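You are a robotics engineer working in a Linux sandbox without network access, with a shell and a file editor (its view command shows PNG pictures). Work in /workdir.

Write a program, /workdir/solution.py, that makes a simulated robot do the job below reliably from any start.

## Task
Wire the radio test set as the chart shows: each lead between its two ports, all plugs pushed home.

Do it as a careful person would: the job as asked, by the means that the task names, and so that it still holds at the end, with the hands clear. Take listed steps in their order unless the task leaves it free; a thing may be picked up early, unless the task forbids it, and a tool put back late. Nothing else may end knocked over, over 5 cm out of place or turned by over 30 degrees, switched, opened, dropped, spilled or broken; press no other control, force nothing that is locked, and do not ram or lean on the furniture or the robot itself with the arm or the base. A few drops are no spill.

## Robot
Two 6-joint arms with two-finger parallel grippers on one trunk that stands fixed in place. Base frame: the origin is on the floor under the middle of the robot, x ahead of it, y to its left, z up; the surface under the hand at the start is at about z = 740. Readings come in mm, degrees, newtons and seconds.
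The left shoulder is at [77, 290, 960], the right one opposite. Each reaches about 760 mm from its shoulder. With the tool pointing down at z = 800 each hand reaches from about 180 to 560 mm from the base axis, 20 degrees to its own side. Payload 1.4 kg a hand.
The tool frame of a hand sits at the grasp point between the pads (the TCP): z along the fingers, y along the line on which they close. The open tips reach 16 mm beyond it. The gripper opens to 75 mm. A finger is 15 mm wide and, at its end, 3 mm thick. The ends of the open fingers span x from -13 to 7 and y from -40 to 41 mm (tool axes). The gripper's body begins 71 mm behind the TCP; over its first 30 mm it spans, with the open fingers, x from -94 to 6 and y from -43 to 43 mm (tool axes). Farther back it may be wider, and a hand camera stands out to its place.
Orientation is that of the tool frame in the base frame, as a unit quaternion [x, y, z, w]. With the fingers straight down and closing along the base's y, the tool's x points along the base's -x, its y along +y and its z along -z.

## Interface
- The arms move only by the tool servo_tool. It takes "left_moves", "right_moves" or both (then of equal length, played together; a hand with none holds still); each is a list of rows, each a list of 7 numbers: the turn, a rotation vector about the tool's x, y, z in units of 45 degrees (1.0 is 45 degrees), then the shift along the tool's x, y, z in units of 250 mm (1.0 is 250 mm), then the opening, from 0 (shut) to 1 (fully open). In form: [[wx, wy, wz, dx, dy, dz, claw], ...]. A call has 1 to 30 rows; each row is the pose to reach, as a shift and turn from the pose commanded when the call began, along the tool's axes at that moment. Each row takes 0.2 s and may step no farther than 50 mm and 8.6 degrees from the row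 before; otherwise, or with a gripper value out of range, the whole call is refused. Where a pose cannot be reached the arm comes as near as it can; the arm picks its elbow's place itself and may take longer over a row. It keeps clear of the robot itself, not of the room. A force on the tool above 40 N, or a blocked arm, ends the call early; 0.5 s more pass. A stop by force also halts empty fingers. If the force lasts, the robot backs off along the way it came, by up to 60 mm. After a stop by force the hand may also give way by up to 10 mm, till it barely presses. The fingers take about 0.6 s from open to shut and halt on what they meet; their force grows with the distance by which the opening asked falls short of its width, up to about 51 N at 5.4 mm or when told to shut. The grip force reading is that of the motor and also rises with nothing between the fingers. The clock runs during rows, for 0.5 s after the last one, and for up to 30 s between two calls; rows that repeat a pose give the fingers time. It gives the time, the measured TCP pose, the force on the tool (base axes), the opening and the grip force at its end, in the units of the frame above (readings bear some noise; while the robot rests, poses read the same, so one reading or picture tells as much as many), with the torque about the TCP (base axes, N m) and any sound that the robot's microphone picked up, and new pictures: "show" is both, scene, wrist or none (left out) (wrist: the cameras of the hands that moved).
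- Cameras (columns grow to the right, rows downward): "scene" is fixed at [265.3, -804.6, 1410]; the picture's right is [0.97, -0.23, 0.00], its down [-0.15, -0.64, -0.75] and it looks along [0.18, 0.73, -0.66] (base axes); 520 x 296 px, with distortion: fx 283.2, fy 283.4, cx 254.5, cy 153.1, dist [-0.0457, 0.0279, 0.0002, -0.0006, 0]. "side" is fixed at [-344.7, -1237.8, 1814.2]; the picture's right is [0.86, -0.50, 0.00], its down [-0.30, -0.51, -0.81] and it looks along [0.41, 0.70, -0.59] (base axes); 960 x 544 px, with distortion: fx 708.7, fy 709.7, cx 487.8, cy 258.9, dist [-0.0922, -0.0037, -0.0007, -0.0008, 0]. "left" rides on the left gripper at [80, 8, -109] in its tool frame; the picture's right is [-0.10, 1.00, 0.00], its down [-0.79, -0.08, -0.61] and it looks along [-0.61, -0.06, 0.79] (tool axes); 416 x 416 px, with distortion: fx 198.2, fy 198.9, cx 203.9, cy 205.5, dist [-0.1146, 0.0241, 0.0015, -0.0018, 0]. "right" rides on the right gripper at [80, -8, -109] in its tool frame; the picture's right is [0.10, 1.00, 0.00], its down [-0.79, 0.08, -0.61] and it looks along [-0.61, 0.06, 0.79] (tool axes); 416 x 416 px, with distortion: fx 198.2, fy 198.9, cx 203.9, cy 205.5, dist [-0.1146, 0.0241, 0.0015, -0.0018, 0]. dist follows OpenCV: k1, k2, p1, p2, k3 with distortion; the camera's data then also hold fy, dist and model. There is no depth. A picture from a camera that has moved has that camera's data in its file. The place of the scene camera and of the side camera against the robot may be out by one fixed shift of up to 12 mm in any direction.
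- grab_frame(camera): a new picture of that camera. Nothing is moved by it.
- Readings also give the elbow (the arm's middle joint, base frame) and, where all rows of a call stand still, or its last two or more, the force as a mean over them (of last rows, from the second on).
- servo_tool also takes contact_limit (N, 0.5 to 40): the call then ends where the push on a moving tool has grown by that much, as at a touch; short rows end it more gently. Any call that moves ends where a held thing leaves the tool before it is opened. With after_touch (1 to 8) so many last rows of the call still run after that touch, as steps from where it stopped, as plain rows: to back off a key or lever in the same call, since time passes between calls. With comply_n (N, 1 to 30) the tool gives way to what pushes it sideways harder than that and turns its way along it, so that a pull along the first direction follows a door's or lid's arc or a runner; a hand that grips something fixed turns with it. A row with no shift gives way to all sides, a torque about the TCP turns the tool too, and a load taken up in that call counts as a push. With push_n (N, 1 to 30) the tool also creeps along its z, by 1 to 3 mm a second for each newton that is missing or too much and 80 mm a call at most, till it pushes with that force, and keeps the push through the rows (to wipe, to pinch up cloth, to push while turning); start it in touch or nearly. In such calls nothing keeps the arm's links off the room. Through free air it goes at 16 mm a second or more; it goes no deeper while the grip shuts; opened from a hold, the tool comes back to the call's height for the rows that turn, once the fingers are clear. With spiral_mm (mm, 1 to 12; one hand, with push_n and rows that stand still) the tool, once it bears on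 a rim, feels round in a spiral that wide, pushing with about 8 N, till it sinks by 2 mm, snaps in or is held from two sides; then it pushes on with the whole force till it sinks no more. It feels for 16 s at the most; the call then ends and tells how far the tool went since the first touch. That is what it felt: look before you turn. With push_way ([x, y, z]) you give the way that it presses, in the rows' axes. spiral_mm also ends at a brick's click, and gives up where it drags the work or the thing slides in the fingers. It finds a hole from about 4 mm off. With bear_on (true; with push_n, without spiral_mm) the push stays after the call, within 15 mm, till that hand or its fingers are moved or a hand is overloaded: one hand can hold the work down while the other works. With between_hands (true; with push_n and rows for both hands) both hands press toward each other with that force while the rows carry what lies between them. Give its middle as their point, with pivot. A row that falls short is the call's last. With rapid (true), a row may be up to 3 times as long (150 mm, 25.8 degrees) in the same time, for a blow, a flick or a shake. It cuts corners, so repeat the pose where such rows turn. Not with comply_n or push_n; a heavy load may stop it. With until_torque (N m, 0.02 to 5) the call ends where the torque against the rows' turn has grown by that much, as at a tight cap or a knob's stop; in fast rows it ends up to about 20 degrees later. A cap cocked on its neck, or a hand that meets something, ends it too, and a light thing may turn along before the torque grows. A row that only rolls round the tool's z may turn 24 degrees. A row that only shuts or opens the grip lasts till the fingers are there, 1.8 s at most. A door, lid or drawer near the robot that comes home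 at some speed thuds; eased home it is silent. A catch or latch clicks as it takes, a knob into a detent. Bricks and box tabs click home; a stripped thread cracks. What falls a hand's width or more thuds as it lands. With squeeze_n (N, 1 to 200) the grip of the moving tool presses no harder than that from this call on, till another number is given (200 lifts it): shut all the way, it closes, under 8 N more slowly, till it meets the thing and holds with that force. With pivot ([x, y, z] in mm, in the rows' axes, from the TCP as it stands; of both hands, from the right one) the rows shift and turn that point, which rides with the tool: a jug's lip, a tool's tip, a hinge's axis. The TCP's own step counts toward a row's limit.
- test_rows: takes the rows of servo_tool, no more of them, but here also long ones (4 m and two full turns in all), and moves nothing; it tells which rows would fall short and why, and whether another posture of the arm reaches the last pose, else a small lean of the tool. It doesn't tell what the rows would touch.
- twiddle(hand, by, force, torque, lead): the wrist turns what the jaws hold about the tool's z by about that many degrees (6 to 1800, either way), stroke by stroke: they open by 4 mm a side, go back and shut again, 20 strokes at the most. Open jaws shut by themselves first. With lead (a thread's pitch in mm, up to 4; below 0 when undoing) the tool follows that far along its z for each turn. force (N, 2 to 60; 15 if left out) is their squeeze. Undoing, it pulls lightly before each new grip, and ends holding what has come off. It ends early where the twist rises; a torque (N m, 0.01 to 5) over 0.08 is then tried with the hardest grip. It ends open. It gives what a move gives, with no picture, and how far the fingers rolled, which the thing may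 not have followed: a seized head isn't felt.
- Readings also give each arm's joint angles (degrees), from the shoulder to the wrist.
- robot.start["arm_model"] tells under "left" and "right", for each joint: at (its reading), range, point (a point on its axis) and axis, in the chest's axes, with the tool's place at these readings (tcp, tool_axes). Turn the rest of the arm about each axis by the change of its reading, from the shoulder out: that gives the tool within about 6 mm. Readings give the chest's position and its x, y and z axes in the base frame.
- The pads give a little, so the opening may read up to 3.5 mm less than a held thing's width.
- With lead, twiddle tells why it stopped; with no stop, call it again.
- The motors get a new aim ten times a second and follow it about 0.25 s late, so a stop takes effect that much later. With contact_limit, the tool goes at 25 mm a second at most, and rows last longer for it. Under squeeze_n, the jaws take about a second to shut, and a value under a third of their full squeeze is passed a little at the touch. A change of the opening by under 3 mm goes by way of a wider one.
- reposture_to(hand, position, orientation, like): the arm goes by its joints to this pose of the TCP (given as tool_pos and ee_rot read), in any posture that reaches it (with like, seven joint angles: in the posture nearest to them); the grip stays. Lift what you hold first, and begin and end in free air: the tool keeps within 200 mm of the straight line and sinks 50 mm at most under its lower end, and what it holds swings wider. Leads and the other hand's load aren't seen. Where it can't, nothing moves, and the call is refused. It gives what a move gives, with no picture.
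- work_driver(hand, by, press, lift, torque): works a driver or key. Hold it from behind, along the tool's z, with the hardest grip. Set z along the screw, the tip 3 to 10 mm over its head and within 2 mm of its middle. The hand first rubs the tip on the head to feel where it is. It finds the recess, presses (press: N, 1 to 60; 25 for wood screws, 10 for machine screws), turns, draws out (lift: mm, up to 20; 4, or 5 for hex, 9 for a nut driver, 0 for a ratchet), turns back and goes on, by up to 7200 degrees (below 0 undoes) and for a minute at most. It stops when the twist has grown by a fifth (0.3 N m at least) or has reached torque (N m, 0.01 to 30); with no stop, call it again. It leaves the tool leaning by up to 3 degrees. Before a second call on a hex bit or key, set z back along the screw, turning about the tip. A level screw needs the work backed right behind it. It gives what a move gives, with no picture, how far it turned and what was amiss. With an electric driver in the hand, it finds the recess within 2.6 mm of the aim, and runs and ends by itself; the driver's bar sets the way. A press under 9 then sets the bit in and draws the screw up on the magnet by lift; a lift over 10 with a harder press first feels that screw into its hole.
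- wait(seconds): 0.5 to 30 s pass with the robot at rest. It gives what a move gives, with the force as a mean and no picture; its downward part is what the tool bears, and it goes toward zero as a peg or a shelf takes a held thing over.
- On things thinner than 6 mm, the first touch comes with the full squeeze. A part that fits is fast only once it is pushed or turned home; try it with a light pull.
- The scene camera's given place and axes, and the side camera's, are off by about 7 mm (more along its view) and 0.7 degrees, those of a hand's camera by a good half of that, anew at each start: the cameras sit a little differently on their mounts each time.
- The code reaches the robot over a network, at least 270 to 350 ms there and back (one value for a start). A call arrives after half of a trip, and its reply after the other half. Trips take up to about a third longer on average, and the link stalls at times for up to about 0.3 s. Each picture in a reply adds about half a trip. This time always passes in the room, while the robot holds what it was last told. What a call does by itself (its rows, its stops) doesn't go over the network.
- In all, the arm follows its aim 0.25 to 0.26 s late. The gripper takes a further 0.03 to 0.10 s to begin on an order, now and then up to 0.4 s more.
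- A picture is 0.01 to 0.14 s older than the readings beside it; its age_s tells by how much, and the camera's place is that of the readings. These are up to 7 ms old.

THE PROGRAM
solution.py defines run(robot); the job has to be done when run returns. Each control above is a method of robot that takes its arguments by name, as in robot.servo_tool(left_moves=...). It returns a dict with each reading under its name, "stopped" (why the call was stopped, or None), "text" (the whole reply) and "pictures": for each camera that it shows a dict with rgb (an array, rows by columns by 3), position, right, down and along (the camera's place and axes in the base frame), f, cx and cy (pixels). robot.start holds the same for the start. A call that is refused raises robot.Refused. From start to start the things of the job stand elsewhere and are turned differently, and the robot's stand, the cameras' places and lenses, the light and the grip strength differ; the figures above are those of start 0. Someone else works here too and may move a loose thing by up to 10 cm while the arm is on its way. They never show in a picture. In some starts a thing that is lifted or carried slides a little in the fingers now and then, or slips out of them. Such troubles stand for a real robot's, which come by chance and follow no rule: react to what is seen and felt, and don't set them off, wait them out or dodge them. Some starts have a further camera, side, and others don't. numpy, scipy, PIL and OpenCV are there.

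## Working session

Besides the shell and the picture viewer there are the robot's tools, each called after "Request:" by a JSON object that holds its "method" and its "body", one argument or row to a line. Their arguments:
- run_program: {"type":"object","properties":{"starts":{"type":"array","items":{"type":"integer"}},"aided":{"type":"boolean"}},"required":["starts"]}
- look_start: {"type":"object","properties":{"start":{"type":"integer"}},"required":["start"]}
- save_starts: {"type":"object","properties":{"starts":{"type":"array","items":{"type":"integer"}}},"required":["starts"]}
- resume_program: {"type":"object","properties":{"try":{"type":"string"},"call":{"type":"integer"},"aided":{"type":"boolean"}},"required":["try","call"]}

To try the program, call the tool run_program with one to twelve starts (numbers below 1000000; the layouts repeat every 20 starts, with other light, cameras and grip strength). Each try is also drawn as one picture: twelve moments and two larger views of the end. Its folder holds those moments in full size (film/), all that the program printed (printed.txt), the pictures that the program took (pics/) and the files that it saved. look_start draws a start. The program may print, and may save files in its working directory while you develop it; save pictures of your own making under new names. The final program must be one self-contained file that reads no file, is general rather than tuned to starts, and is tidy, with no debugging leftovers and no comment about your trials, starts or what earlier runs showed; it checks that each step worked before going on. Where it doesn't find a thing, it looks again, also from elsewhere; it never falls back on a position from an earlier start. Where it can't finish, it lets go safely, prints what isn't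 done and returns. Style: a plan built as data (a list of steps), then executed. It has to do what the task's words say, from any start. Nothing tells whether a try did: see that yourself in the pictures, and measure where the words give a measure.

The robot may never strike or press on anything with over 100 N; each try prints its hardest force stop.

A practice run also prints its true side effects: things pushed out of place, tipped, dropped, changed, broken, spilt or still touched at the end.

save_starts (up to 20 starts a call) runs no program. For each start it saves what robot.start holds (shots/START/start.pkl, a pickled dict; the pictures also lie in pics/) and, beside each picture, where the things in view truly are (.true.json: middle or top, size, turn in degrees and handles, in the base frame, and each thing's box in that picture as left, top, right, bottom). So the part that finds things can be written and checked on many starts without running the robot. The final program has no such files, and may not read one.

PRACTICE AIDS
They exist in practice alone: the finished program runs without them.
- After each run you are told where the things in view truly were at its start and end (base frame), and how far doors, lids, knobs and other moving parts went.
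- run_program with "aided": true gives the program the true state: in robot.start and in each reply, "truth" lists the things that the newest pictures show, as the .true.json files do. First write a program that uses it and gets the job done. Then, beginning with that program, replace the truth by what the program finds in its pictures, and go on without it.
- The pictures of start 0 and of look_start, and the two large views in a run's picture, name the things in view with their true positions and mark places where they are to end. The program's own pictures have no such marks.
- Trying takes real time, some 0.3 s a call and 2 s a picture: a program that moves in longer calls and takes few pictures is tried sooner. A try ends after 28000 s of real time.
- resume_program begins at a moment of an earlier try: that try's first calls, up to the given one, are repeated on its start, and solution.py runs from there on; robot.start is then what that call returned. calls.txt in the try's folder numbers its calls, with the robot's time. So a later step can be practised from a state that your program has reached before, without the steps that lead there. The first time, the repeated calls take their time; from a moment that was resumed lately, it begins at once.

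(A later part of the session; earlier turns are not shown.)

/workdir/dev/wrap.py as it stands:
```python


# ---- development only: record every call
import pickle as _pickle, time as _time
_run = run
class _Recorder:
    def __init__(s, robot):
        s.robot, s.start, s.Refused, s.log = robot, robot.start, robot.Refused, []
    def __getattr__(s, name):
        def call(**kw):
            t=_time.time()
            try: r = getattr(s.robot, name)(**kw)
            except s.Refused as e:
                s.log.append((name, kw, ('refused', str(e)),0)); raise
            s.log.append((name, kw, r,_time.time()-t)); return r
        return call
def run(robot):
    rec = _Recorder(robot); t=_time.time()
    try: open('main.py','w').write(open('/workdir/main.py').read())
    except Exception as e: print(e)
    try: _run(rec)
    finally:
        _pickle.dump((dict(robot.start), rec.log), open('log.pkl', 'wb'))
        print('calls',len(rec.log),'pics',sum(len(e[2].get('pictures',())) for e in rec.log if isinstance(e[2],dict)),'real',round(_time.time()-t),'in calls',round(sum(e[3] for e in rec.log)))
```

Request:
{"method": "resume_program", "body": {
  "try": "005_start0",
  "call": 46,
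  "aided": true
}}

```text
start 0: the program ran to its end; ended at 128 s after 19 calls; force stops 0; side effects: none; picture: runs/007_start0/film.png
truly, at the start (base frame, mm): yellow lead middle [325.0, 143.0, 743.0]; yellow plug middle [438.0, 184.0, 747.0], turned -91.0 degrees; yellow plug middle [436.0, 98.0, 747.0], turned -91.0 degrees; red lead middle [289.0, 27.0, 743.0]; red plug middle [402.0, 60.0, 747.0], turned -96.0 degrees; red plug middle [394.0, -26.0, 747.0], turned -96.0 degrees; blue lead middle [265.0, 261.0, 743.0]; blue plug middle [381.0, 282.0, 747.0], turned -101.0 degrees; blue plug middle [364.0, 197.0, 747.0], turned -101.0 degrees; orange lead middle [299.0, -471.0, 743.0]; orange plug middle [369.0, -376.0, 747.0], turned -58.0 degrees; orange plug middle [415.0, -450.0, 747.0], turned -58.0 degrees; white lead middle [312.0, -217.0, 743.0]; white plug middle [417.0, -164.0, 747.0], turned -85.0 degrees; white plug middle [425.0, -250.0, 747.0], turned -85.0 degrees; black lead middle [374.0, -224.0, 744.0]
truly, at the end (base frame, mm): yellow lead middle [352.0, 250.0, 752.0]; yellow plug middle [464.0, 345.0, 770.0], turned -90.0 degrees; yellow plug middle [432.0, 106.0, 747.0], turned -134.0 degrees; red lead middle [289.0, 27.0, 743.0]; red plug middle [402.0, 60.0, 747.0], turned -96.0 degrees; red plug middle [394.0, -26.0, 747.0], turned -96.0 degrees; blue lead middle [265.0, 261.0, 743.0]; blue plug middle [381.0, 282.0, 747.0], turned -101.0 degrees; blue plug middle [364.0, 198.0, 747.0], turned -101.0 degrees; orange lead middle [299.0, -471.0, 743.0]; orange plug middle [369.0, -376.0, 747.0], turned -58.0 degrees; orange plug middle [415.0, -450.0, 747.0], turned -58.0 degrees; white lead middle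 [312.0, -217.0, 743.0]; white plug middle [417.0, -164.0, 747.0], turned -85.0 degrees; white plug middle [425.0, -250.0, 747.0], turned -85.0 degrees; black lead middle [374.0, -224.0, 744.0]
at (0, 3) [-2.3  0.2  2.7 -0.1 -3.8 -0.1] t=106 p=[443.6 340.1 782. ] f=[-1.9 -0.   1.1] w=14.4  [] [([451, 345, 773.0], -90, 94)]
[ 0.3  1.8 -3.3  2.5  0.3  0.1] [ 0.3  0.8 -0.7  0.6  0.8  0.5]
d 0 [-1.1  1.4  1.2  0.  -3.7  0.3] e[ 0.7 -0.7  0.2] t=108 p=[444.9 341.  780.5] f=[-2.1  0.9  1.1] w=14.4  [] [([452, 346, 771.0], -90, 94)]
d 2 [-0.4  1.4  1.1  0.1 -3.7  0.4] e[ 0.9 -1.4  1.1] t=109 p=[445.6 340.9 780.4] f=[-2.   0.   0.7] w=14.4  [] [([453, 346, 771.0], -90, 94)]
d 4 [ 1.8  1.7  0.2 -0.  -2.9  0.4] e[ 1.  -1.   0.2] t=110 p=[447.9 341.3 780. ] f=[-3.  -0.3  0.3] w=14.4  [] [([455, 346, 770.0], -90, 93)]
d 6 [ 4.6  0.5 -1.  -0.  -2.6  0.3] e[ 0.8 -1.   0.6] t=111 p=[450.7 340.  779. ] f=[-4.   0.4  2.9] w=14.4  [] [([457, 345, 769.0], -90, 93)]
d 8 [ 5.9  0.5 -1.2 -0.  -2.2  0.3] e[ 1.  -1.1  0.4] t=113 p=[452.1 340.  779. ] f=[-4.9  1.4  4.5] w=14.4  [] [([458, 345, 769.0], -90, 92)]
d 10 [ 6.3  0.6 -1.3 -0.  -1.9  0.3] e[ 1.2 -1.6  0.9] t=114 p=[452.5 340.2 779.1] f=[-6.9  0.   5.1] w=14.4  [] [([459, 345, 769.0], -90, 92)]
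d 12 [ 8.6  0.8 -1.3 -0.2 -1.3  0.3] e[ 1.2 -1.3  0.3] t=115 p=[454.9 340.4 779.4] f=[-5.4  0.1  5.2] w=14.4  [] [([461, 345, 769.0], -90, 91)]
d 14 [ 9.2  0.5 -1.5 -0.2 -0.9  0.3] e[ 1.3 -1.7  0.6] t=117 p=[455.6 340.1 779.4] f=[-8.3 -0.5  6.9] w=14.4  [] [([462, 345, 770.0], -90, 91)]
d 16 [10.3  0.5 -1.5 -0.4 -0.3  0.4] e[ 1.5 -1.7  0.2] t=118 p=[456.8 340.1 779.9] f=[-9.6  0.7  8.4] w=14.4  [] [([463, 345, 770.0], -90, 90)]
d 18 [10.9  0.5 -1.7 -0.4  0.3  0.3] e[ 1.6 -1.8 -0. ] t=120 p=[457.6 340.1 780. ] f=[-11.3  -0.1  10.1] w=14.4  [] [([463, 345, 770.0], -90, 90)]
d 20 [11.6  0.4 -1.9 -0.3  0.9  0.7] e[ 1.8 -2.  -0.2] t=121 p=[458.3 339.8 780.1] f=[-13.8  -0.5   9.6] w=14.4  [] [([464, 345, 770.0], -90, 89)]
d 22 [11.8  0.5 -1.9 -0.4  0.9  0.8] e[ 2.  -2.4 -0. ] t=122 p=[458.5 339.8 780.1] f=[-16.6  -0.4   8.5] w=14.4  [] [([464, 345, 770.0], -90, 89)]
d 24 [11.9  0.5 -2.  -0.4  0.9  0.8] e[ 2.3 -2.9  0.2] t=124 p=[458.6 339.8 780. ] f=[-20.8  -0.4   9.5] w=14.4  [] [([464, 345, 770.0], -90, 89)]
d 26 [12.   0.5 -2.1 -0.4  0.9  0.8] e[ 2.5 -3.4  0.5] t=125 p=[458.7 339.8 779.9] f=[-22.3  -0.6  10.1] w=14.4  [] [([464, 345, 770.0], -90, 89)]
open t=126 p=[458.4 341.4 780.1] f=[-20.1   2.2  11.2] w=29.3  [] [([464, 345, 770.0], -90, 89)]
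pic t=128 p=[458.4 341.4 779.9] f=[-20.1   2.9  12.4] w=29.3  [] [([464, 345, 770.0], -90, 89)]
calls 19 pics 1 real 43 in calls 43
```

```bash
cd /workdir; ls; ls src dev runs; cat build.sh; wc -l src/*; cat src/1_model.py
```

```text
build.sh
dev
main.py
mont.py
pics
runs
shots
solution.py
src
start0
v
dev:
ba0.py
ba1.py
ba2.py
ba3.py
base.py
col0.py
col1.py
dims.py
e1.py
e2.py
e3.py
fing.py
fr0.py
fr1.py
geo0.py
geo1.py
k0.py
mont.py
plug0.py
replay.py
t1.py
vis0.py
wrap.py
x1.py
x2.py
x3.py
xhead.py

runs:
002_start0
003_start0
003_start2
004_start0
005_start0
006_start0
007_start0

src:
1_model.py
2_vision.py
3_arm.py
#!/bin/bash
# build.sh [job file] : development build with the recorder
cd /workdir; cat src/1_model.py src/2_vision.py src/3_arm.py ${1:-src/4_job.py} > main.py; cat main.py dev/wrap.py > solution.py; python -c "import solution"
  183 src/1_model.py
  345 src/2_vision.py
  300 src/3_arm.py
  828 total
"""Wire the radio test set: pick up each plug and push it home in its port.

The arms' readings are some millimetres and degrees out, so the hand cameras lead the work.
The lettering and the ports on the three units tell where a hand really is, and a plug is
located, on the mat, in the fingers or in its port, by fitting its outline to a picture.
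Lengths are in mm. A pose is a 4 x 4 matrix; a plug's x points to its tip and its z up.
"""
from dataclasses import dataclass, field

import cv2
import numpy as np
from scipy.spatial.transform import Rotation

# ------------------------------------------------------------------ the job

CHART = {
    "yellow": (("analyser", "LAN"), ("switch", "LAN")),
    "red": (("analyser", "TX"), ("switch", "A")),
    "blue": (("analyser", "RX"), ("switch", "B")),
    "orange": (("switch", "C"), ("chamber", "MAIN")),
    "white": (("switch", "D"), ("chamber", "AUX")),
    "black": (("switch", "DC"), ("chamber", "DC")),
}

# ------------------------------------------------------------------ what the things look like

MAT_Z = 740.0
PORT_HEIGHT, LABEL_HEIGHT, LETTER_HEIGHT = 31.0, 53.3, 11.4


@dataclass(frozen=True)
class Unit:
    width: float
    height: float
    ink: int            # 1: light lettering on a dark face, -1: the other way round
    pitch: float
    ports: tuple        # from left to right
    beside: float       # roughly how far to the left of the switch unit it stands

    def offset(self, port):
        """How far to the left of the face's middle a port lies."""
        return ((len(self.ports) - 1) / 2 - self.ports.index(port)) * self.pitch


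UNITS = {
    "switch": Unit(330, 68, -1, 52, ("LAN", "A", "B", "C", "D", "DC"), 0),
    "analyser": Unit(210, 135, 1, 55, ("LAN", "TX", "RX"), 320),
    "chamber": Unit(210, 130, -1, 55, ("MAIN", "AUX", "DC"), -320),
}


def arc(x, y, rx, ry, start, end):
    angle = np.radians(np.linspace(start, end, 9))
    return list(zip(x + rx * np.cos(angle), y + ry * np.sin(angle)))


GLYPHS = {  # advance and strokes, in letter heights
    "A": (1.05, [[(.14, 0), (.52, 1), (.9, 0)], [(.27, .33), (.77, .33)]]),
    "B": (1.05, [[(.2, 0), (.2, 1)], [(.2, .92), *arc(.6, .72, .22, .2, 90, -90), (.2, .52),
                                      *arc(.62, .3, .26, .22, 90, -90), (.2, .08)]]),
    "C": (1.05, [arc(.55, .5, .39, .43, 35, 325)]),
    "D": (1.05, [[(.2, 0), (.2, 1)], [(.2, .92), *arc(.5, .5, .38, .42, 90, -90), (.2, .08)]]),
    "I": (0.40, [[(.2, 0), (.2, 1)]]),
    "L": (0.89, [[(.2, 1), (.2, .08), (.85, .08)]]),
    "M": (1.21, [[(.19, 0), (.2, 1), (.605, .05), (1.01, 1), (1.02, 0)]]),
    "N": (1.05, [[(.19, 0), (.2, 1), (.85, 0), (.86, 1)]]),
    "R": (1.05, [[(.2, 0), (.2, 1)], [(.2, .92), *arc(.6, .69, .26, .23, 90, -90), (.2, .46)],
                 [(.58, .46), (.89, 0)]]),
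    "T": (0.89, [[(.02, .92), (.87, .92)], [(.445, .92), (.445, 0)]]),
    "U": (1.05, [[(.19, 1), *arc(.52, .38, .33, .31, 180, 360), (.85, 1)]]),
    "X": (0.97, [[(.13, 0), (.82, 1)], [(.15, 1), (.84, 0)]]),
}


def ring(x, radius, corners=12):
    angle = np.arange(corners) * 2 * np.pi / corners
    return np.c_[np.full(corners, x), radius * np.cos(angle), radius * np.sin(angle)]


def oblong(x, width, height, bevel=1.0):
    return np.array([[x, a * (width / 2 - c), b * (height / 2 - bevel + c)]
                     for a in (-1, 1) for b in (-1, 1) for c in (0, bevel)])


@dataclass(frozen=True)
class Shape:
    """A plug as convex solids about the middle of its body."""
    body: np.ndarray
    boot: np.ndarray
    shoulder: float     # x of the part that comes up against the port
    tip: float
    turns: float        # the body looks the same after a roll by this many degrees

    @property
    def rear(self):
        return self.body[:, 0].min()


HEX = Shape(np.vstack([ring(12.5, 8, 6), ring(-9.9, 8, 6), ring(-12.5, 5.6, 6)]),
            np.vstack([ring(-12.5, 4.6), ring(-21.8, 2.8)]), 14.2, 25.2, 60)
LAN = Shape(np.vstack([oblong(14, 16, 14, 1.5), oblong(-13, 16, 14, 1.5), oblong(-14, 14, 12)]),
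            np.vstack([ring(-14, 4.4), ring(-22.3, 3.1)]), 14.0, 27.0, 180)
POWER = Shape(np.vstack([oblong(13, 15, 14, 1.5), oblong(-12, 15, 14, 1.5), oblong(-13, 13, 12)]),
              np.vstack([ring(-13, 4.4), ring(-21.5, 3.0)]), 13.0, 25.0, 90)
SHAPES = dict(red=HEX, blue=HEX, orange=HEX, white=HEX, yellow=LAN, black=POWER)
PLUG_Z = MAT_Z + 7

COLOURS = {  # colour when the mat has its own, and the range of brightness it comes in
    "red": ((186, 52, 48), .55, 1.3),
    "blue": ((50, 94, 172), .55, 1.3),
    "orange": ((206, 128, 44), .6, 1.25),
    "yellow": ((216, 194, 43), .5, 1.25),
    "white": ((212, 213, 211), .7, 1.3),
    "black": ((50, 52, 52), .2, 1.6),
    "mat": ((109, 163, 139), .45, 1.3),
    "beige": ((196, 181, 161), .75, 1.2),
}

# One finger, with y counted outwards from its pad, and the gripper's body (tool axes).
FINGER = np.array([(6, 0, 16), (6, 3, 16), (-6, 0, 16), (-6, 2, 16), (-48, 0, -30), (-88, 0, -50),
                   (-88, 8, -58), (6, 0, -62), (6, 24, -58), (-15, 24, -62)], float)
FINGERTIP_EDGE = np.array([(-28.5, 0, -14), (-6, 0, 16), (6, 0, 16), (6, 2.7, 16), (6, 5.2, 2)])
PALM = np.array([(x, y, z) for x in (-50, 8) for y in (-46, 46) for z in (-64, -160)], float)

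# ------------------------------------------------------------------ poses


def pose(position=(0, 0, 0), yaw=0.0, pitch=0.0, roll=0.0):
    """Angles in degrees: yaw to the left, pitch with the nose up."""
    result = np.eye(4)
    result[:3, :3] = Rotation.from_euler("ZYX", [yaw, -pitch, roll], degrees=True).as_matrix()
    result[:3, 3] = position
    return result


def hand_pose(position=(0, 0, 0), yaw=0.0, lean=0.0):
    """The tool with its fingers leaning forward from straight down."""
    return pose(position, yaw, lean) @ np.diag([-1.0, 1, -1, 1])


def nudge(twist):
    """The pose made of a shift and a rotation vector."""
    result = np.eye(4)
    result[:3, :3] = cv2.Rodrigues(np.array(twist[3:], float))[0]
    result[:3, 3] = twist[:3]
    return result


def twist_of(frame):
    return np.r_[frame[:3, 3], Rotation.from_matrix(frame[:3, :3]).as_rotvec()]


def inverse(frame):
    result = np.eye(4)
    result[:3, :3] = frame[:3, :3].T
    result[:3, 3] = -frame[:3, 3] @ frame[:3, :3]
    return result


def carry(frame, points):
    return np.asarray(points, float) @ frame[:3, :3].T + frame[:3, 3]


def shifted(frame, shift):
    return pose(shift) @ frame


def heading(frame):
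    return np.degrees(np.arctan2(frame[1, 0], frame[0, 0]))


def gap(a, b):
    return np.linalg.norm(a[:3, 3] - b[:3, 3])


def slopes(function, at, step):
    """The value of a vector function and its derivatives."""
    value = function(at)
    return value, np.stack([(function(at + d) - value) / d.sum() for d in np.eye(len(at)) * step], -1)


TWIST_STEP = np.r_[[1e-2] * 3, [1e-4] * 3]
```

```bash
cd /workdir; cat src/2_vision.py
```

```text
# ------------------------------------------------------------------ pictures


def camera_pose(picture):
    result = pose(picture["position"])
    axes = np.array([picture["right"], picture["down"], picture["along"]], float).T
    result[:3, :3] = Rotation.from_matrix(axes).as_matrix()
    return result


def sample(image, pixels):
    return cv2.remap(image, pixels.astype(np.float32), None, cv2.INTER_LINEAR, borderMode=cv2.BORDER_REPLICATE)


class View:
    """A picture of a hand camera, with its colours set right by the mat."""

    def __init__(self, picture):
        self.pose = camera_pose(picture)
        self.focal = np.array([picture["f"], picture["fy"]])
        self.centre = np.array([picture["cx"], picture["cy"]])
        self.dist = np.array(picture["dist"], float)
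        rgb = picture["rgb"].astype(np.float32)
        self.gray = cv2.cvtColor(rgb, cv2.COLOR_RGB2GRAY)
        red, green, blue = rgb.transpose(2, 0, 1)
        mat = rgb[(green > 1.15 * red) & (green > blue) & (green < 1.6 * blue) & (green > 70)]
        gain = COLOURS["mat"][0] / np.median(mat, axis=0) if len(mat) > 3000 else np.ones(3)
        self.rgb = rgb * gain.astype(np.float32)
        self.hand = self.misfit = None

    def project(self, points, camera=None):
        local = carry(inverse(self.pose if camera is None else camera), points)
        flat = local[..., :2] / np.maximum(local[..., 2:], 1e-3)
        flat *= np.minimum(1, 2.2 / (np.linalg.norm(flat, axis=-1, keepdims=True) + 1e-9))
        x, y = flat[..., 0], flat[..., 1]
        k1, k2, p1, p2, k3 = self.dist
        r = x * x + y * y
        bend = 1 + r * (k1 + r * (k2 + r * k3))
        return self.centre + self.focal * np.stack([x * bend + 2 * p1 * x * y + p2 * (r + 2 * x * x),
                                                    y * bend + p1 * (r + 2 * y * y) + 2 * p2 * x * y], -1)

    def on_level(self, pixels, z):
        """The points at height z that these pixels show (far away where they show none)."""
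        flat = cv2.undistortPoints(((pixels - self.centre) / self.focal).reshape(-1, 1, 2), np.eye(3), self.dist)
        rays = np.c_[flat[:, 0], np.ones(len(flat))] @ self.pose[:3, :3].T
        return self.pose[:3, 3] + rays * ((z - self.pose[2, 3]) / np.minimum(rays[:, 2], -1e-4))[:, None]

    def inside(self, pixels, margin):
        return ((pixels > margin) & (pixels < np.array(self.gray.shape[::-1]) - 1 - margin)).all(-1)

    def shows(self, points, margin=4):
        """Which points lie in the picture and not behind the hand."""
        pixels = self.project(points)
        return self.inside(pixels, margin) & (sample(self.hand, pixels[None])[0] < .1)

    def mark_hand(self, tool, opening):
        self.hand = np.zeros(self.gray.shape, np.float32)
        for solid in (PALM, *[(FINGER + [0, opening / 2, 0]) * [1, side, 1] for side in (1, -1)]):
            hull = cv2.convexHull(self.project(carry(tool, solid), np.eye(4)).round().astype(np.int32))
            cv2.fillConvexPoly(self.hand, hull, 1.0)
        self.hand = cv2.dilate(self.hand, np.ones((3, 3)))

    def likeness(self, colour):
        """For each pixel, from 0 to 1, how surely it has this colour."""
        if self.misfit is None:
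            self.misfit = {}
            for name, (rgb, dim, bright) in COLOURS.items():
                rgb = np.array(rgb, np.float32)
                shade = np.clip(self.rgb @ rgb / (rgb @ rgb), dim, bright)
                self.misfit[name] = np.linalg.norm(self.rgb - shade[..., None] * rgb, axis=-1) + 3
        own = self.misfit[colour]
        other = np.min([misfit for name, misfit in self.misfit.items() if name != colour], axis=0)
        return other ** 2 / (other ** 2 + own ** 2) * np.clip(2 - own / 40, 0, 1)


def peak_offset(before, at, after):
    """Where the top of the parabola through three samples lies."""
    return np.clip(.5 * (before - after) / np.minimum(before - 2 * at + after, -1e-6), -1, 1)


def find_edges(image, likeness, pixels, normals, reach):
    """Along each outward normal: how far it is to the edge of the thing, and how clear that is."""
    along = np.arange(-reach - 2, reach + 2.01, .5)
    lines = pixels[:, None] + normals[:, None] * along[:, None]
    colours, like = sample(image, lines), sample(likeness, lines)
    step = np.linalg.norm(colours[:, 5:-1] - colours[:, 1:-5], axis=2)
    drop = np.clip(like[:, :-6] - like[:, 6:], 0, 1)
    along = along[3:-3]
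    row = np.arange(len(pixels))
    best = (step * drop * np.exp(-.5 * (along / (reach + .5)) ** 2))[:, 1:-1].argmax(1) + 1
    offset = along[best] + .5 * peak_offset(step[row, best - 1], step[row, best], step[row, best + 1])
    return offset, np.minimum(step[row, best] / 50, 1) * drop[row, best]


def fit_edges(pixels_at, spread, normals, offsets, clearness, start):
    """The twist, a priori zero within spread, that lays the model's points on the edges found."""
    pixels, slope = slopes(pixels_at, start, TWIST_STEP)
    slope = np.einsum("ni,nij->nj", normals, slope)
    change = np.zeros(6)
    for tolerance in (2.0, 1.0, .5, .5):
        weight = clearness / (1 + ((offsets - slope @ change) / tolerance) ** 2) ** 2 / .6 ** 2
        knowledge = (slope.T * weight) @ slope + np.diag(spread ** -2.0)
        change = np.linalg.solve(knowledge, (slope.T * weight) @ offsets - start / spread ** 2)
    return start + change


def grid(reach):
    return np.stack(np.meshgrid(*[np.arange(-reach, reach + 1.0)] * 2), -1).reshape(-1, 2)


def best_shift(likeness, pixels, normals, reach):
    """The shift of an outline that best parts a colour from the rest, and how well it does."""
    shifts = grid(reach)
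    inner, outer = (sample(likeness, pixels + depth * normals + shifts[:, None]) for depth in (-1.3, 1.5))
    scores = (inner - outer).mean(1)
    return shifts[scores.argmax()], scores.max()


# ------------------------------------------------------------------ the fingers in the picture


def find_tool(views, nominal, opening):
    """The tool's pose in the camera's frame, from pictures with the fingers at one opening."""
    view = views[0]
    image = np.mean([each.rgb for each in views], axis=0)
    darkness = np.clip(1.5 - image.mean(2) / 100, 0, 1)
    stops = np.concatenate([k + (np.arange(n) + .5) / n for k, n in enumerate((14, 7, 3, 14))])

    def contour(stops):
        points = np.stack([np.interp(stops, range(5), axis) for axis in FINGERTIP_EDGE.T], -1)
        return np.vstack([(points + [0, opening / 2, 0]) * [1, side, 1] for side in (1, -1)])

    def pixels_at(twist, points=contour(stops)):
        return view.project(carry(nudge(twist) @ nominal, points), np.eye(4))

    def outline_at(twist):
        pixels = pixels_at(twist)
        normals = (pixels_at(twist, contour(stops + .01)) - pixels)[:, ::-1] * [1, -1]
        for finger in np.split(np.arange(len(pixels)), 2):
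            normals[finger] *= np.sign(((pixels[finger] - pixels[finger].mean(0)) * normals[finger]).sum())
        return pixels, normals / np.linalg.norm(normals, axis=1, keepdims=True)

    trials = [(best_shift(darkness, *outline_at([0, 0, depth, 0, 0, 0]), 16), depth) for depth in range(-20, 21, 2)]
    (shift, _), depth = max(trials, key=lambda trial: trial[0][1])
    twist = np.r_[shift * (nominal[2, 3] + 12 + depth) / view.focal, depth, 0, 0, 0]
    for _ in range(4):
        pixels, normals = outline_at(twist)
        twist = fit_edges(pixels_at, np.r_[5, 5, 10, .003, .003, .007], normals,
                          *find_edges(image, darkness, pixels, normals, 2), twist)
    return nudge(twist) @ nominal


# ------------------------------------------------------------------ the units' faces

FACE_TOP = 72   # the strip of a face that is drawn reaches this high


def letter_height(port):
    return LETTER_HEIGHT * (.92 if port == "MAIN" else 1)


def label_width(port):
    return letter_height(port) * sum(GLYPHS[letter][0] for letter in port)


def draw_face(unit):
    """Lettering and ports as lighter or darker than the face, at 2 pixels a millimetre."""
    letters, holes = np.zeros((2, FACE_TOP * 4, unit.width * 4), np.uint8)

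    def dots(points):
        return np.round(((np.array(points) * [1, -1] + [unit.width / 2, FACE_TOP]) * 4 - .5) * 16).astype(np.int32)

    for port in unit.ports:
        middle, size = -unit.offset(port), letter_height(port)
        left = middle - label_width(port) / 2
        label = np.zeros_like(letters)
        for letter in port:
            advance, strokes = GLYPHS[letter]
            strokes = [dots(np.array(stroke) * size + [left, LABEL_HEIGHT - size / 2]) for stroke in strokes]
            cv2.polylines(label, strokes, False, 255, round(.72 * size) - 1, cv2.LINE_AA, 4)
            left += size * advance
        rows = slice(*(round((FACE_TOP - LABEL_HEIGHT + side * size / 2) * 4) for side in (-1, 1)))
        letters[rows] |= label[rows]
        hole = [(-6.5, -4.7), (6.5, -4.7), (6.5, 4.7), (-6.5, 4.7)] if port == "LAN" else ring(0, 3.6, 16)[:, 1:]
        cv2.fillPoly(holes, [dots(np.array(hole) + [middle, PORT_HEIGHT])], 255, cv2.LINE_AA, 4)
    letters, holes = letters / np.float32(255), holes / np.float32(255)
    if unit.ink > 0:
        rims = cv2.dilate(holes, cv2.getStructuringElement(cv2.MORPH_ELLIPSE, (5, 5)))
        holes = .45 * cv2.erode(holes, np.ones((3, 3))) - .3 * rims
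    return cv2.resize(unit.ink * letters - holes, None, fx=.5, fy=.5, interpolation=cv2.INTER_AREA)


FACES = {name: draw_face(unit) for name, unit in UNITS.items()}


def face_pose(place):
    """The frame at the foot of a face's middle, x into the unit, from its x, y and yaw."""
    return pose((place[0], place[1], MAT_Z), place[2])


def on_face(left, up):
    return np.stack([0 * left, left, up], -1)


def search_face(view, name, xs, y, span, tilts):
    """Look widely for a unit: the match, its place, and two marks as (name, point, pixel)."""
    unit = UNITS[name]
    ink = np.log(cv2.GaussianBlur(view.gray, (0, 0), .6) + 25) * unit.ink
    ink = np.minimum(cv2.morphologyEx(ink, cv2.MORPH_TOPHAT, np.ones((11, 11), np.uint8)), .6)
    ink = cv2.GaussianBlur(ink * (1 - view.hand), (0, 0), 1)
    drawn = cv2.GaussianBlur(np.maximum(FACES[name] * unit.ink, 0), (0, 0), 4)
    drawn = cv2.resize(drawn, None, fx=.25, fy=.25, interpolation=cv2.INTER_AREA)[4:26, 6:-6]
    rows, columns = drawn.shape
    left, up = np.meshgrid(np.arange(columns + span - 1, -columns - span, -2.0), np.arange(61, -62, -2.0))
    best = (0, None, [])
    for x in xs:
        for yaw in range(-15, 16, 6):
            for tilt in tilts:
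                points = carry(pose((x, y, MAT_Z + 42), yaw, 0, tilt), on_face(left, up))
                pixels = view.project(points)
                matches = cv2.matchTemplate(sample(ink, pixels), drawn, cv2.TM_CCOEFF_NORMED)
                _, match, _, (j, i) = cv2.minMaxLoc(matches)
                if match > best[0]:
                    marks = [(name, np.array([0, columns - 1 - 2 * k, LABEL_HEIGHT - .3]), pixels[i + 5, j + k])
                             for k in (columns // 4, 3 * columns // 4)]
                    best = (match, [*points[i:i + rows, j:j + columns].mean((0, 1))[:2], yaw], marks)
    return best


def find_marks(view, name, face, reach):
    """The labels and open ports of a unit near where they are expected, as (name, point, pixel)."""
    unit = UNITS[name]
    marks = []
    for port in unit.ports:
        for up, wide, high in ((LABEL_HEIGHT, label_width(port) / 2 + 3, 9),
                               (PORT_HEIGHT, 10 if port == "LAN" else 7.5, 7.5)):
            point = np.array([0, unit.offset(port), up])
            corners = point + np.array([[0, a * (wide - 3), b * (high - 3)] for a in (-1, 0, 1) for b in (-1, 1)])
            pixels = view.project(carry(face, point + np.array([[0, 0, 0], [0, 1, 0], [0, 0, 1]])))
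            scale = np.linalg.norm(pixels[1:] - pixels[0], axis=1)
            if scale.min() < .3 or not view.shows(carry(face, corners)).all():
                continue
            j0, j1 = (round((unit.width / 2 - point[1] + side * wide) * 2) for side in (-1, 1))
            i0, i1 = (round((FACE_TOP - up + side * high) * 2) for side in (-1, 1))
            drawn = cv2.GaussianBlur(FACES[name], (0, 0), 1.6 / scale[0], sigmaY=1.6 / scale[1])[i0:i1, j0:j1]
            r = 2 * reach
            left, height = np.meshgrid(unit.width / 2 - (np.arange(j0 - r, j1 + r) + .5) / 2,
                                       FACE_TOP - (np.arange(i0 - r, i1 + r) + .5) / 2)
            seen = sample(view.gray, view.project(carry(face, on_face(left, height))))
            matches = cv2.matchTemplate(seen, drawn, cv2.TM_CCOEFF_NORMED)
            _, match, _, (j, i) = cv2.minMaxLoc(matches)
            if match > .78 and 0 < min(i, j) and max(i, j) < 2 * r:
                off = [0, j + peak_offset(*matches[i, j - 1:j + 2]) - r, i + peak_offset(*matches[i - 1:i + 2, j]) - r]
                marks.append((name, point, view.project(carry(face, point - np.array(off) / 2))))
    return marks


# ------------------------------------------------------------------ plugs


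def outline(view, shape, plug):
    """Points on a plug that lie on its outline, with their pixels and outward normals."""
    stub = np.vstack([ring(shape.boot[:, 0].min(), 2.3), ring(shape.boot[:, 0].min() - 5, 3.5)])
    hulls = []
    for solid in (shape.body, shape.boot, stub):
        pixels = view.project(carry(plug, solid))
        order = cv2.convexHull(pixels.astype(np.float32), returnPoints=False).ravel()
        order = np.r_[order, order[0]]
        sides = np.diff(pixels[order], axis=0)
        lengths = np.linalg.norm(sides, axis=1) + 1e-9
        hulls.append((solid[order], pixels[order], lengths, sides[:, ::-1] * [1, -1] / lengths[:, None]))
    parts = []
    for k, (corners, pixels, lengths, normals) in enumerate(hulls[:2]):
        ends = np.r_[0, np.cumsum(lengths)]
        stops = np.arange(.5, ends[-1], 1.0)
        both = np.stack([np.interp(stops, ends, axis) for axis in np.c_[corners, pixels].T], -1)
        both = np.c_[both, normals[np.searchsorted(ends, stops) - 1]]
        for _, other, _, outward in hulls[:k] + hulls[k + 1:]:
            beyond = (((both[:, 3:5] + both[:, 5:])[:, None] - other[:-1]) * outward).sum(-1).max(1)
            both = both[beyond > .3]
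        parts.append(both)
    return np.split(np.vstack(parts), [3, 5], axis=1)


def fit_plug(view, colour, guess, spread, reach=3, held=False):
    """A plug's pose near a guess (spread: mm and degrees in its own axes) and how well it fits."""
    shape, likeness = SHAPES[colour], view.likeness(colour)
    spread = np.r_[spread[:3], np.radians(spread[3:])]

    def visible(twist):
        points, pixels, normals = outline(view, shape, guess @ nudge(twist))
        keep = view.inside(pixels, 3)
        if not held or colour == "black":
            keep &= sample(view.hand, (pixels + 2 * normals)[None])[0] < .1
        return points[keep], pixels[keep], normals[keep], keep.mean()

    twist = np.zeros(6)
    for turn in range(5):
        points, pixels, normals, share = visible(twist)
        if share < (.2 if held else .5):
            return guess, 0.0
        if turn == 0:
            shift, _ = best_shift(likeness, pixels, normals, reach)
            edges = normals @ shift, np.ones(len(points))
        else:
            edges = find_edges(view.rgb, likeness, pixels, normals, 2)
        twist = fit_edges(lambda t: view.project(carry(guess @ nudge(t), points)), spread, normals, *edges, twist)
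    return guess @ nudge(twist), best_shift(likeness, pixels, normals, 0)[1]


ON_MAT = (15, 15, 1.0, 8, 4, 15)    # how freely a plug lying on the mat is fitted


def find_plugs(view, colour, on_mat):
    """The plugs of a colour that lie on the mat, as (pose, fit)."""
    shape = SHAPES[colour]
    likeness = view.likeness(colour) * (1 - view.hand)
    thickness = cv2.distanceTransform((likeness > .4).astype(np.uint8), cv2.DIST_L2, 5)
    thickness = cv2.GaussianBlur(thickness, (0, 0), 1)
    pixels = np.argwhere((thickness == cv2.dilate(thickness, np.ones((7, 7)))) & (thickness > 1.8))[:, ::-1]
    if not len(pixels):
        return []
    places = view.on_level(pixels.astype(float), PLUG_Z)
    ranges = np.linalg.norm(places - view.pose[:3, 3], axis=1)
    radii = thickness[pixels[:, 1], pixels[:, 0]] * carry(inverse(view.pose), places)[:, 2] / view.focal[0]
    found = []
    for place in places[(ranges < 430) & (radii > 3.2) & (radii < 13) & on_mat(places)]:
        if any(np.linalg.norm(plug[:3, 3] - place) < 12 for plug, _ in found):
            continue
        trials = []
        for yaw in range(-180, 180, 15):
            _, edge, normals = outline(view, shape, pose(place, yaw))
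            shift, fit = best_shift(likeness, edge, normals, 5)
            middle = view.project(place) + shift
            ends = [[(x, y, -1) for y in (-3, 0, 3)] for x in (-27, -31, -35, 29, 33, 37)]
            cable = sample(likeness, view.project(carry(pose(place, yaw), ends)) + shift).max(1)
            trials.append((fit + .05 * (cable[:3].sum() - cable[3:].sum()), yaw, middle))
        fit, yaw, middle = max(trials, key=lambda trial: trial[0])
        if fit > .35:
            plug, fit = fit_plug(view, colour, pose(view.on_level(middle, PLUG_Z)[0], yaw), ON_MAT, 1)
            if fit > .35:
                found.append((plug, fit))
    return found
```

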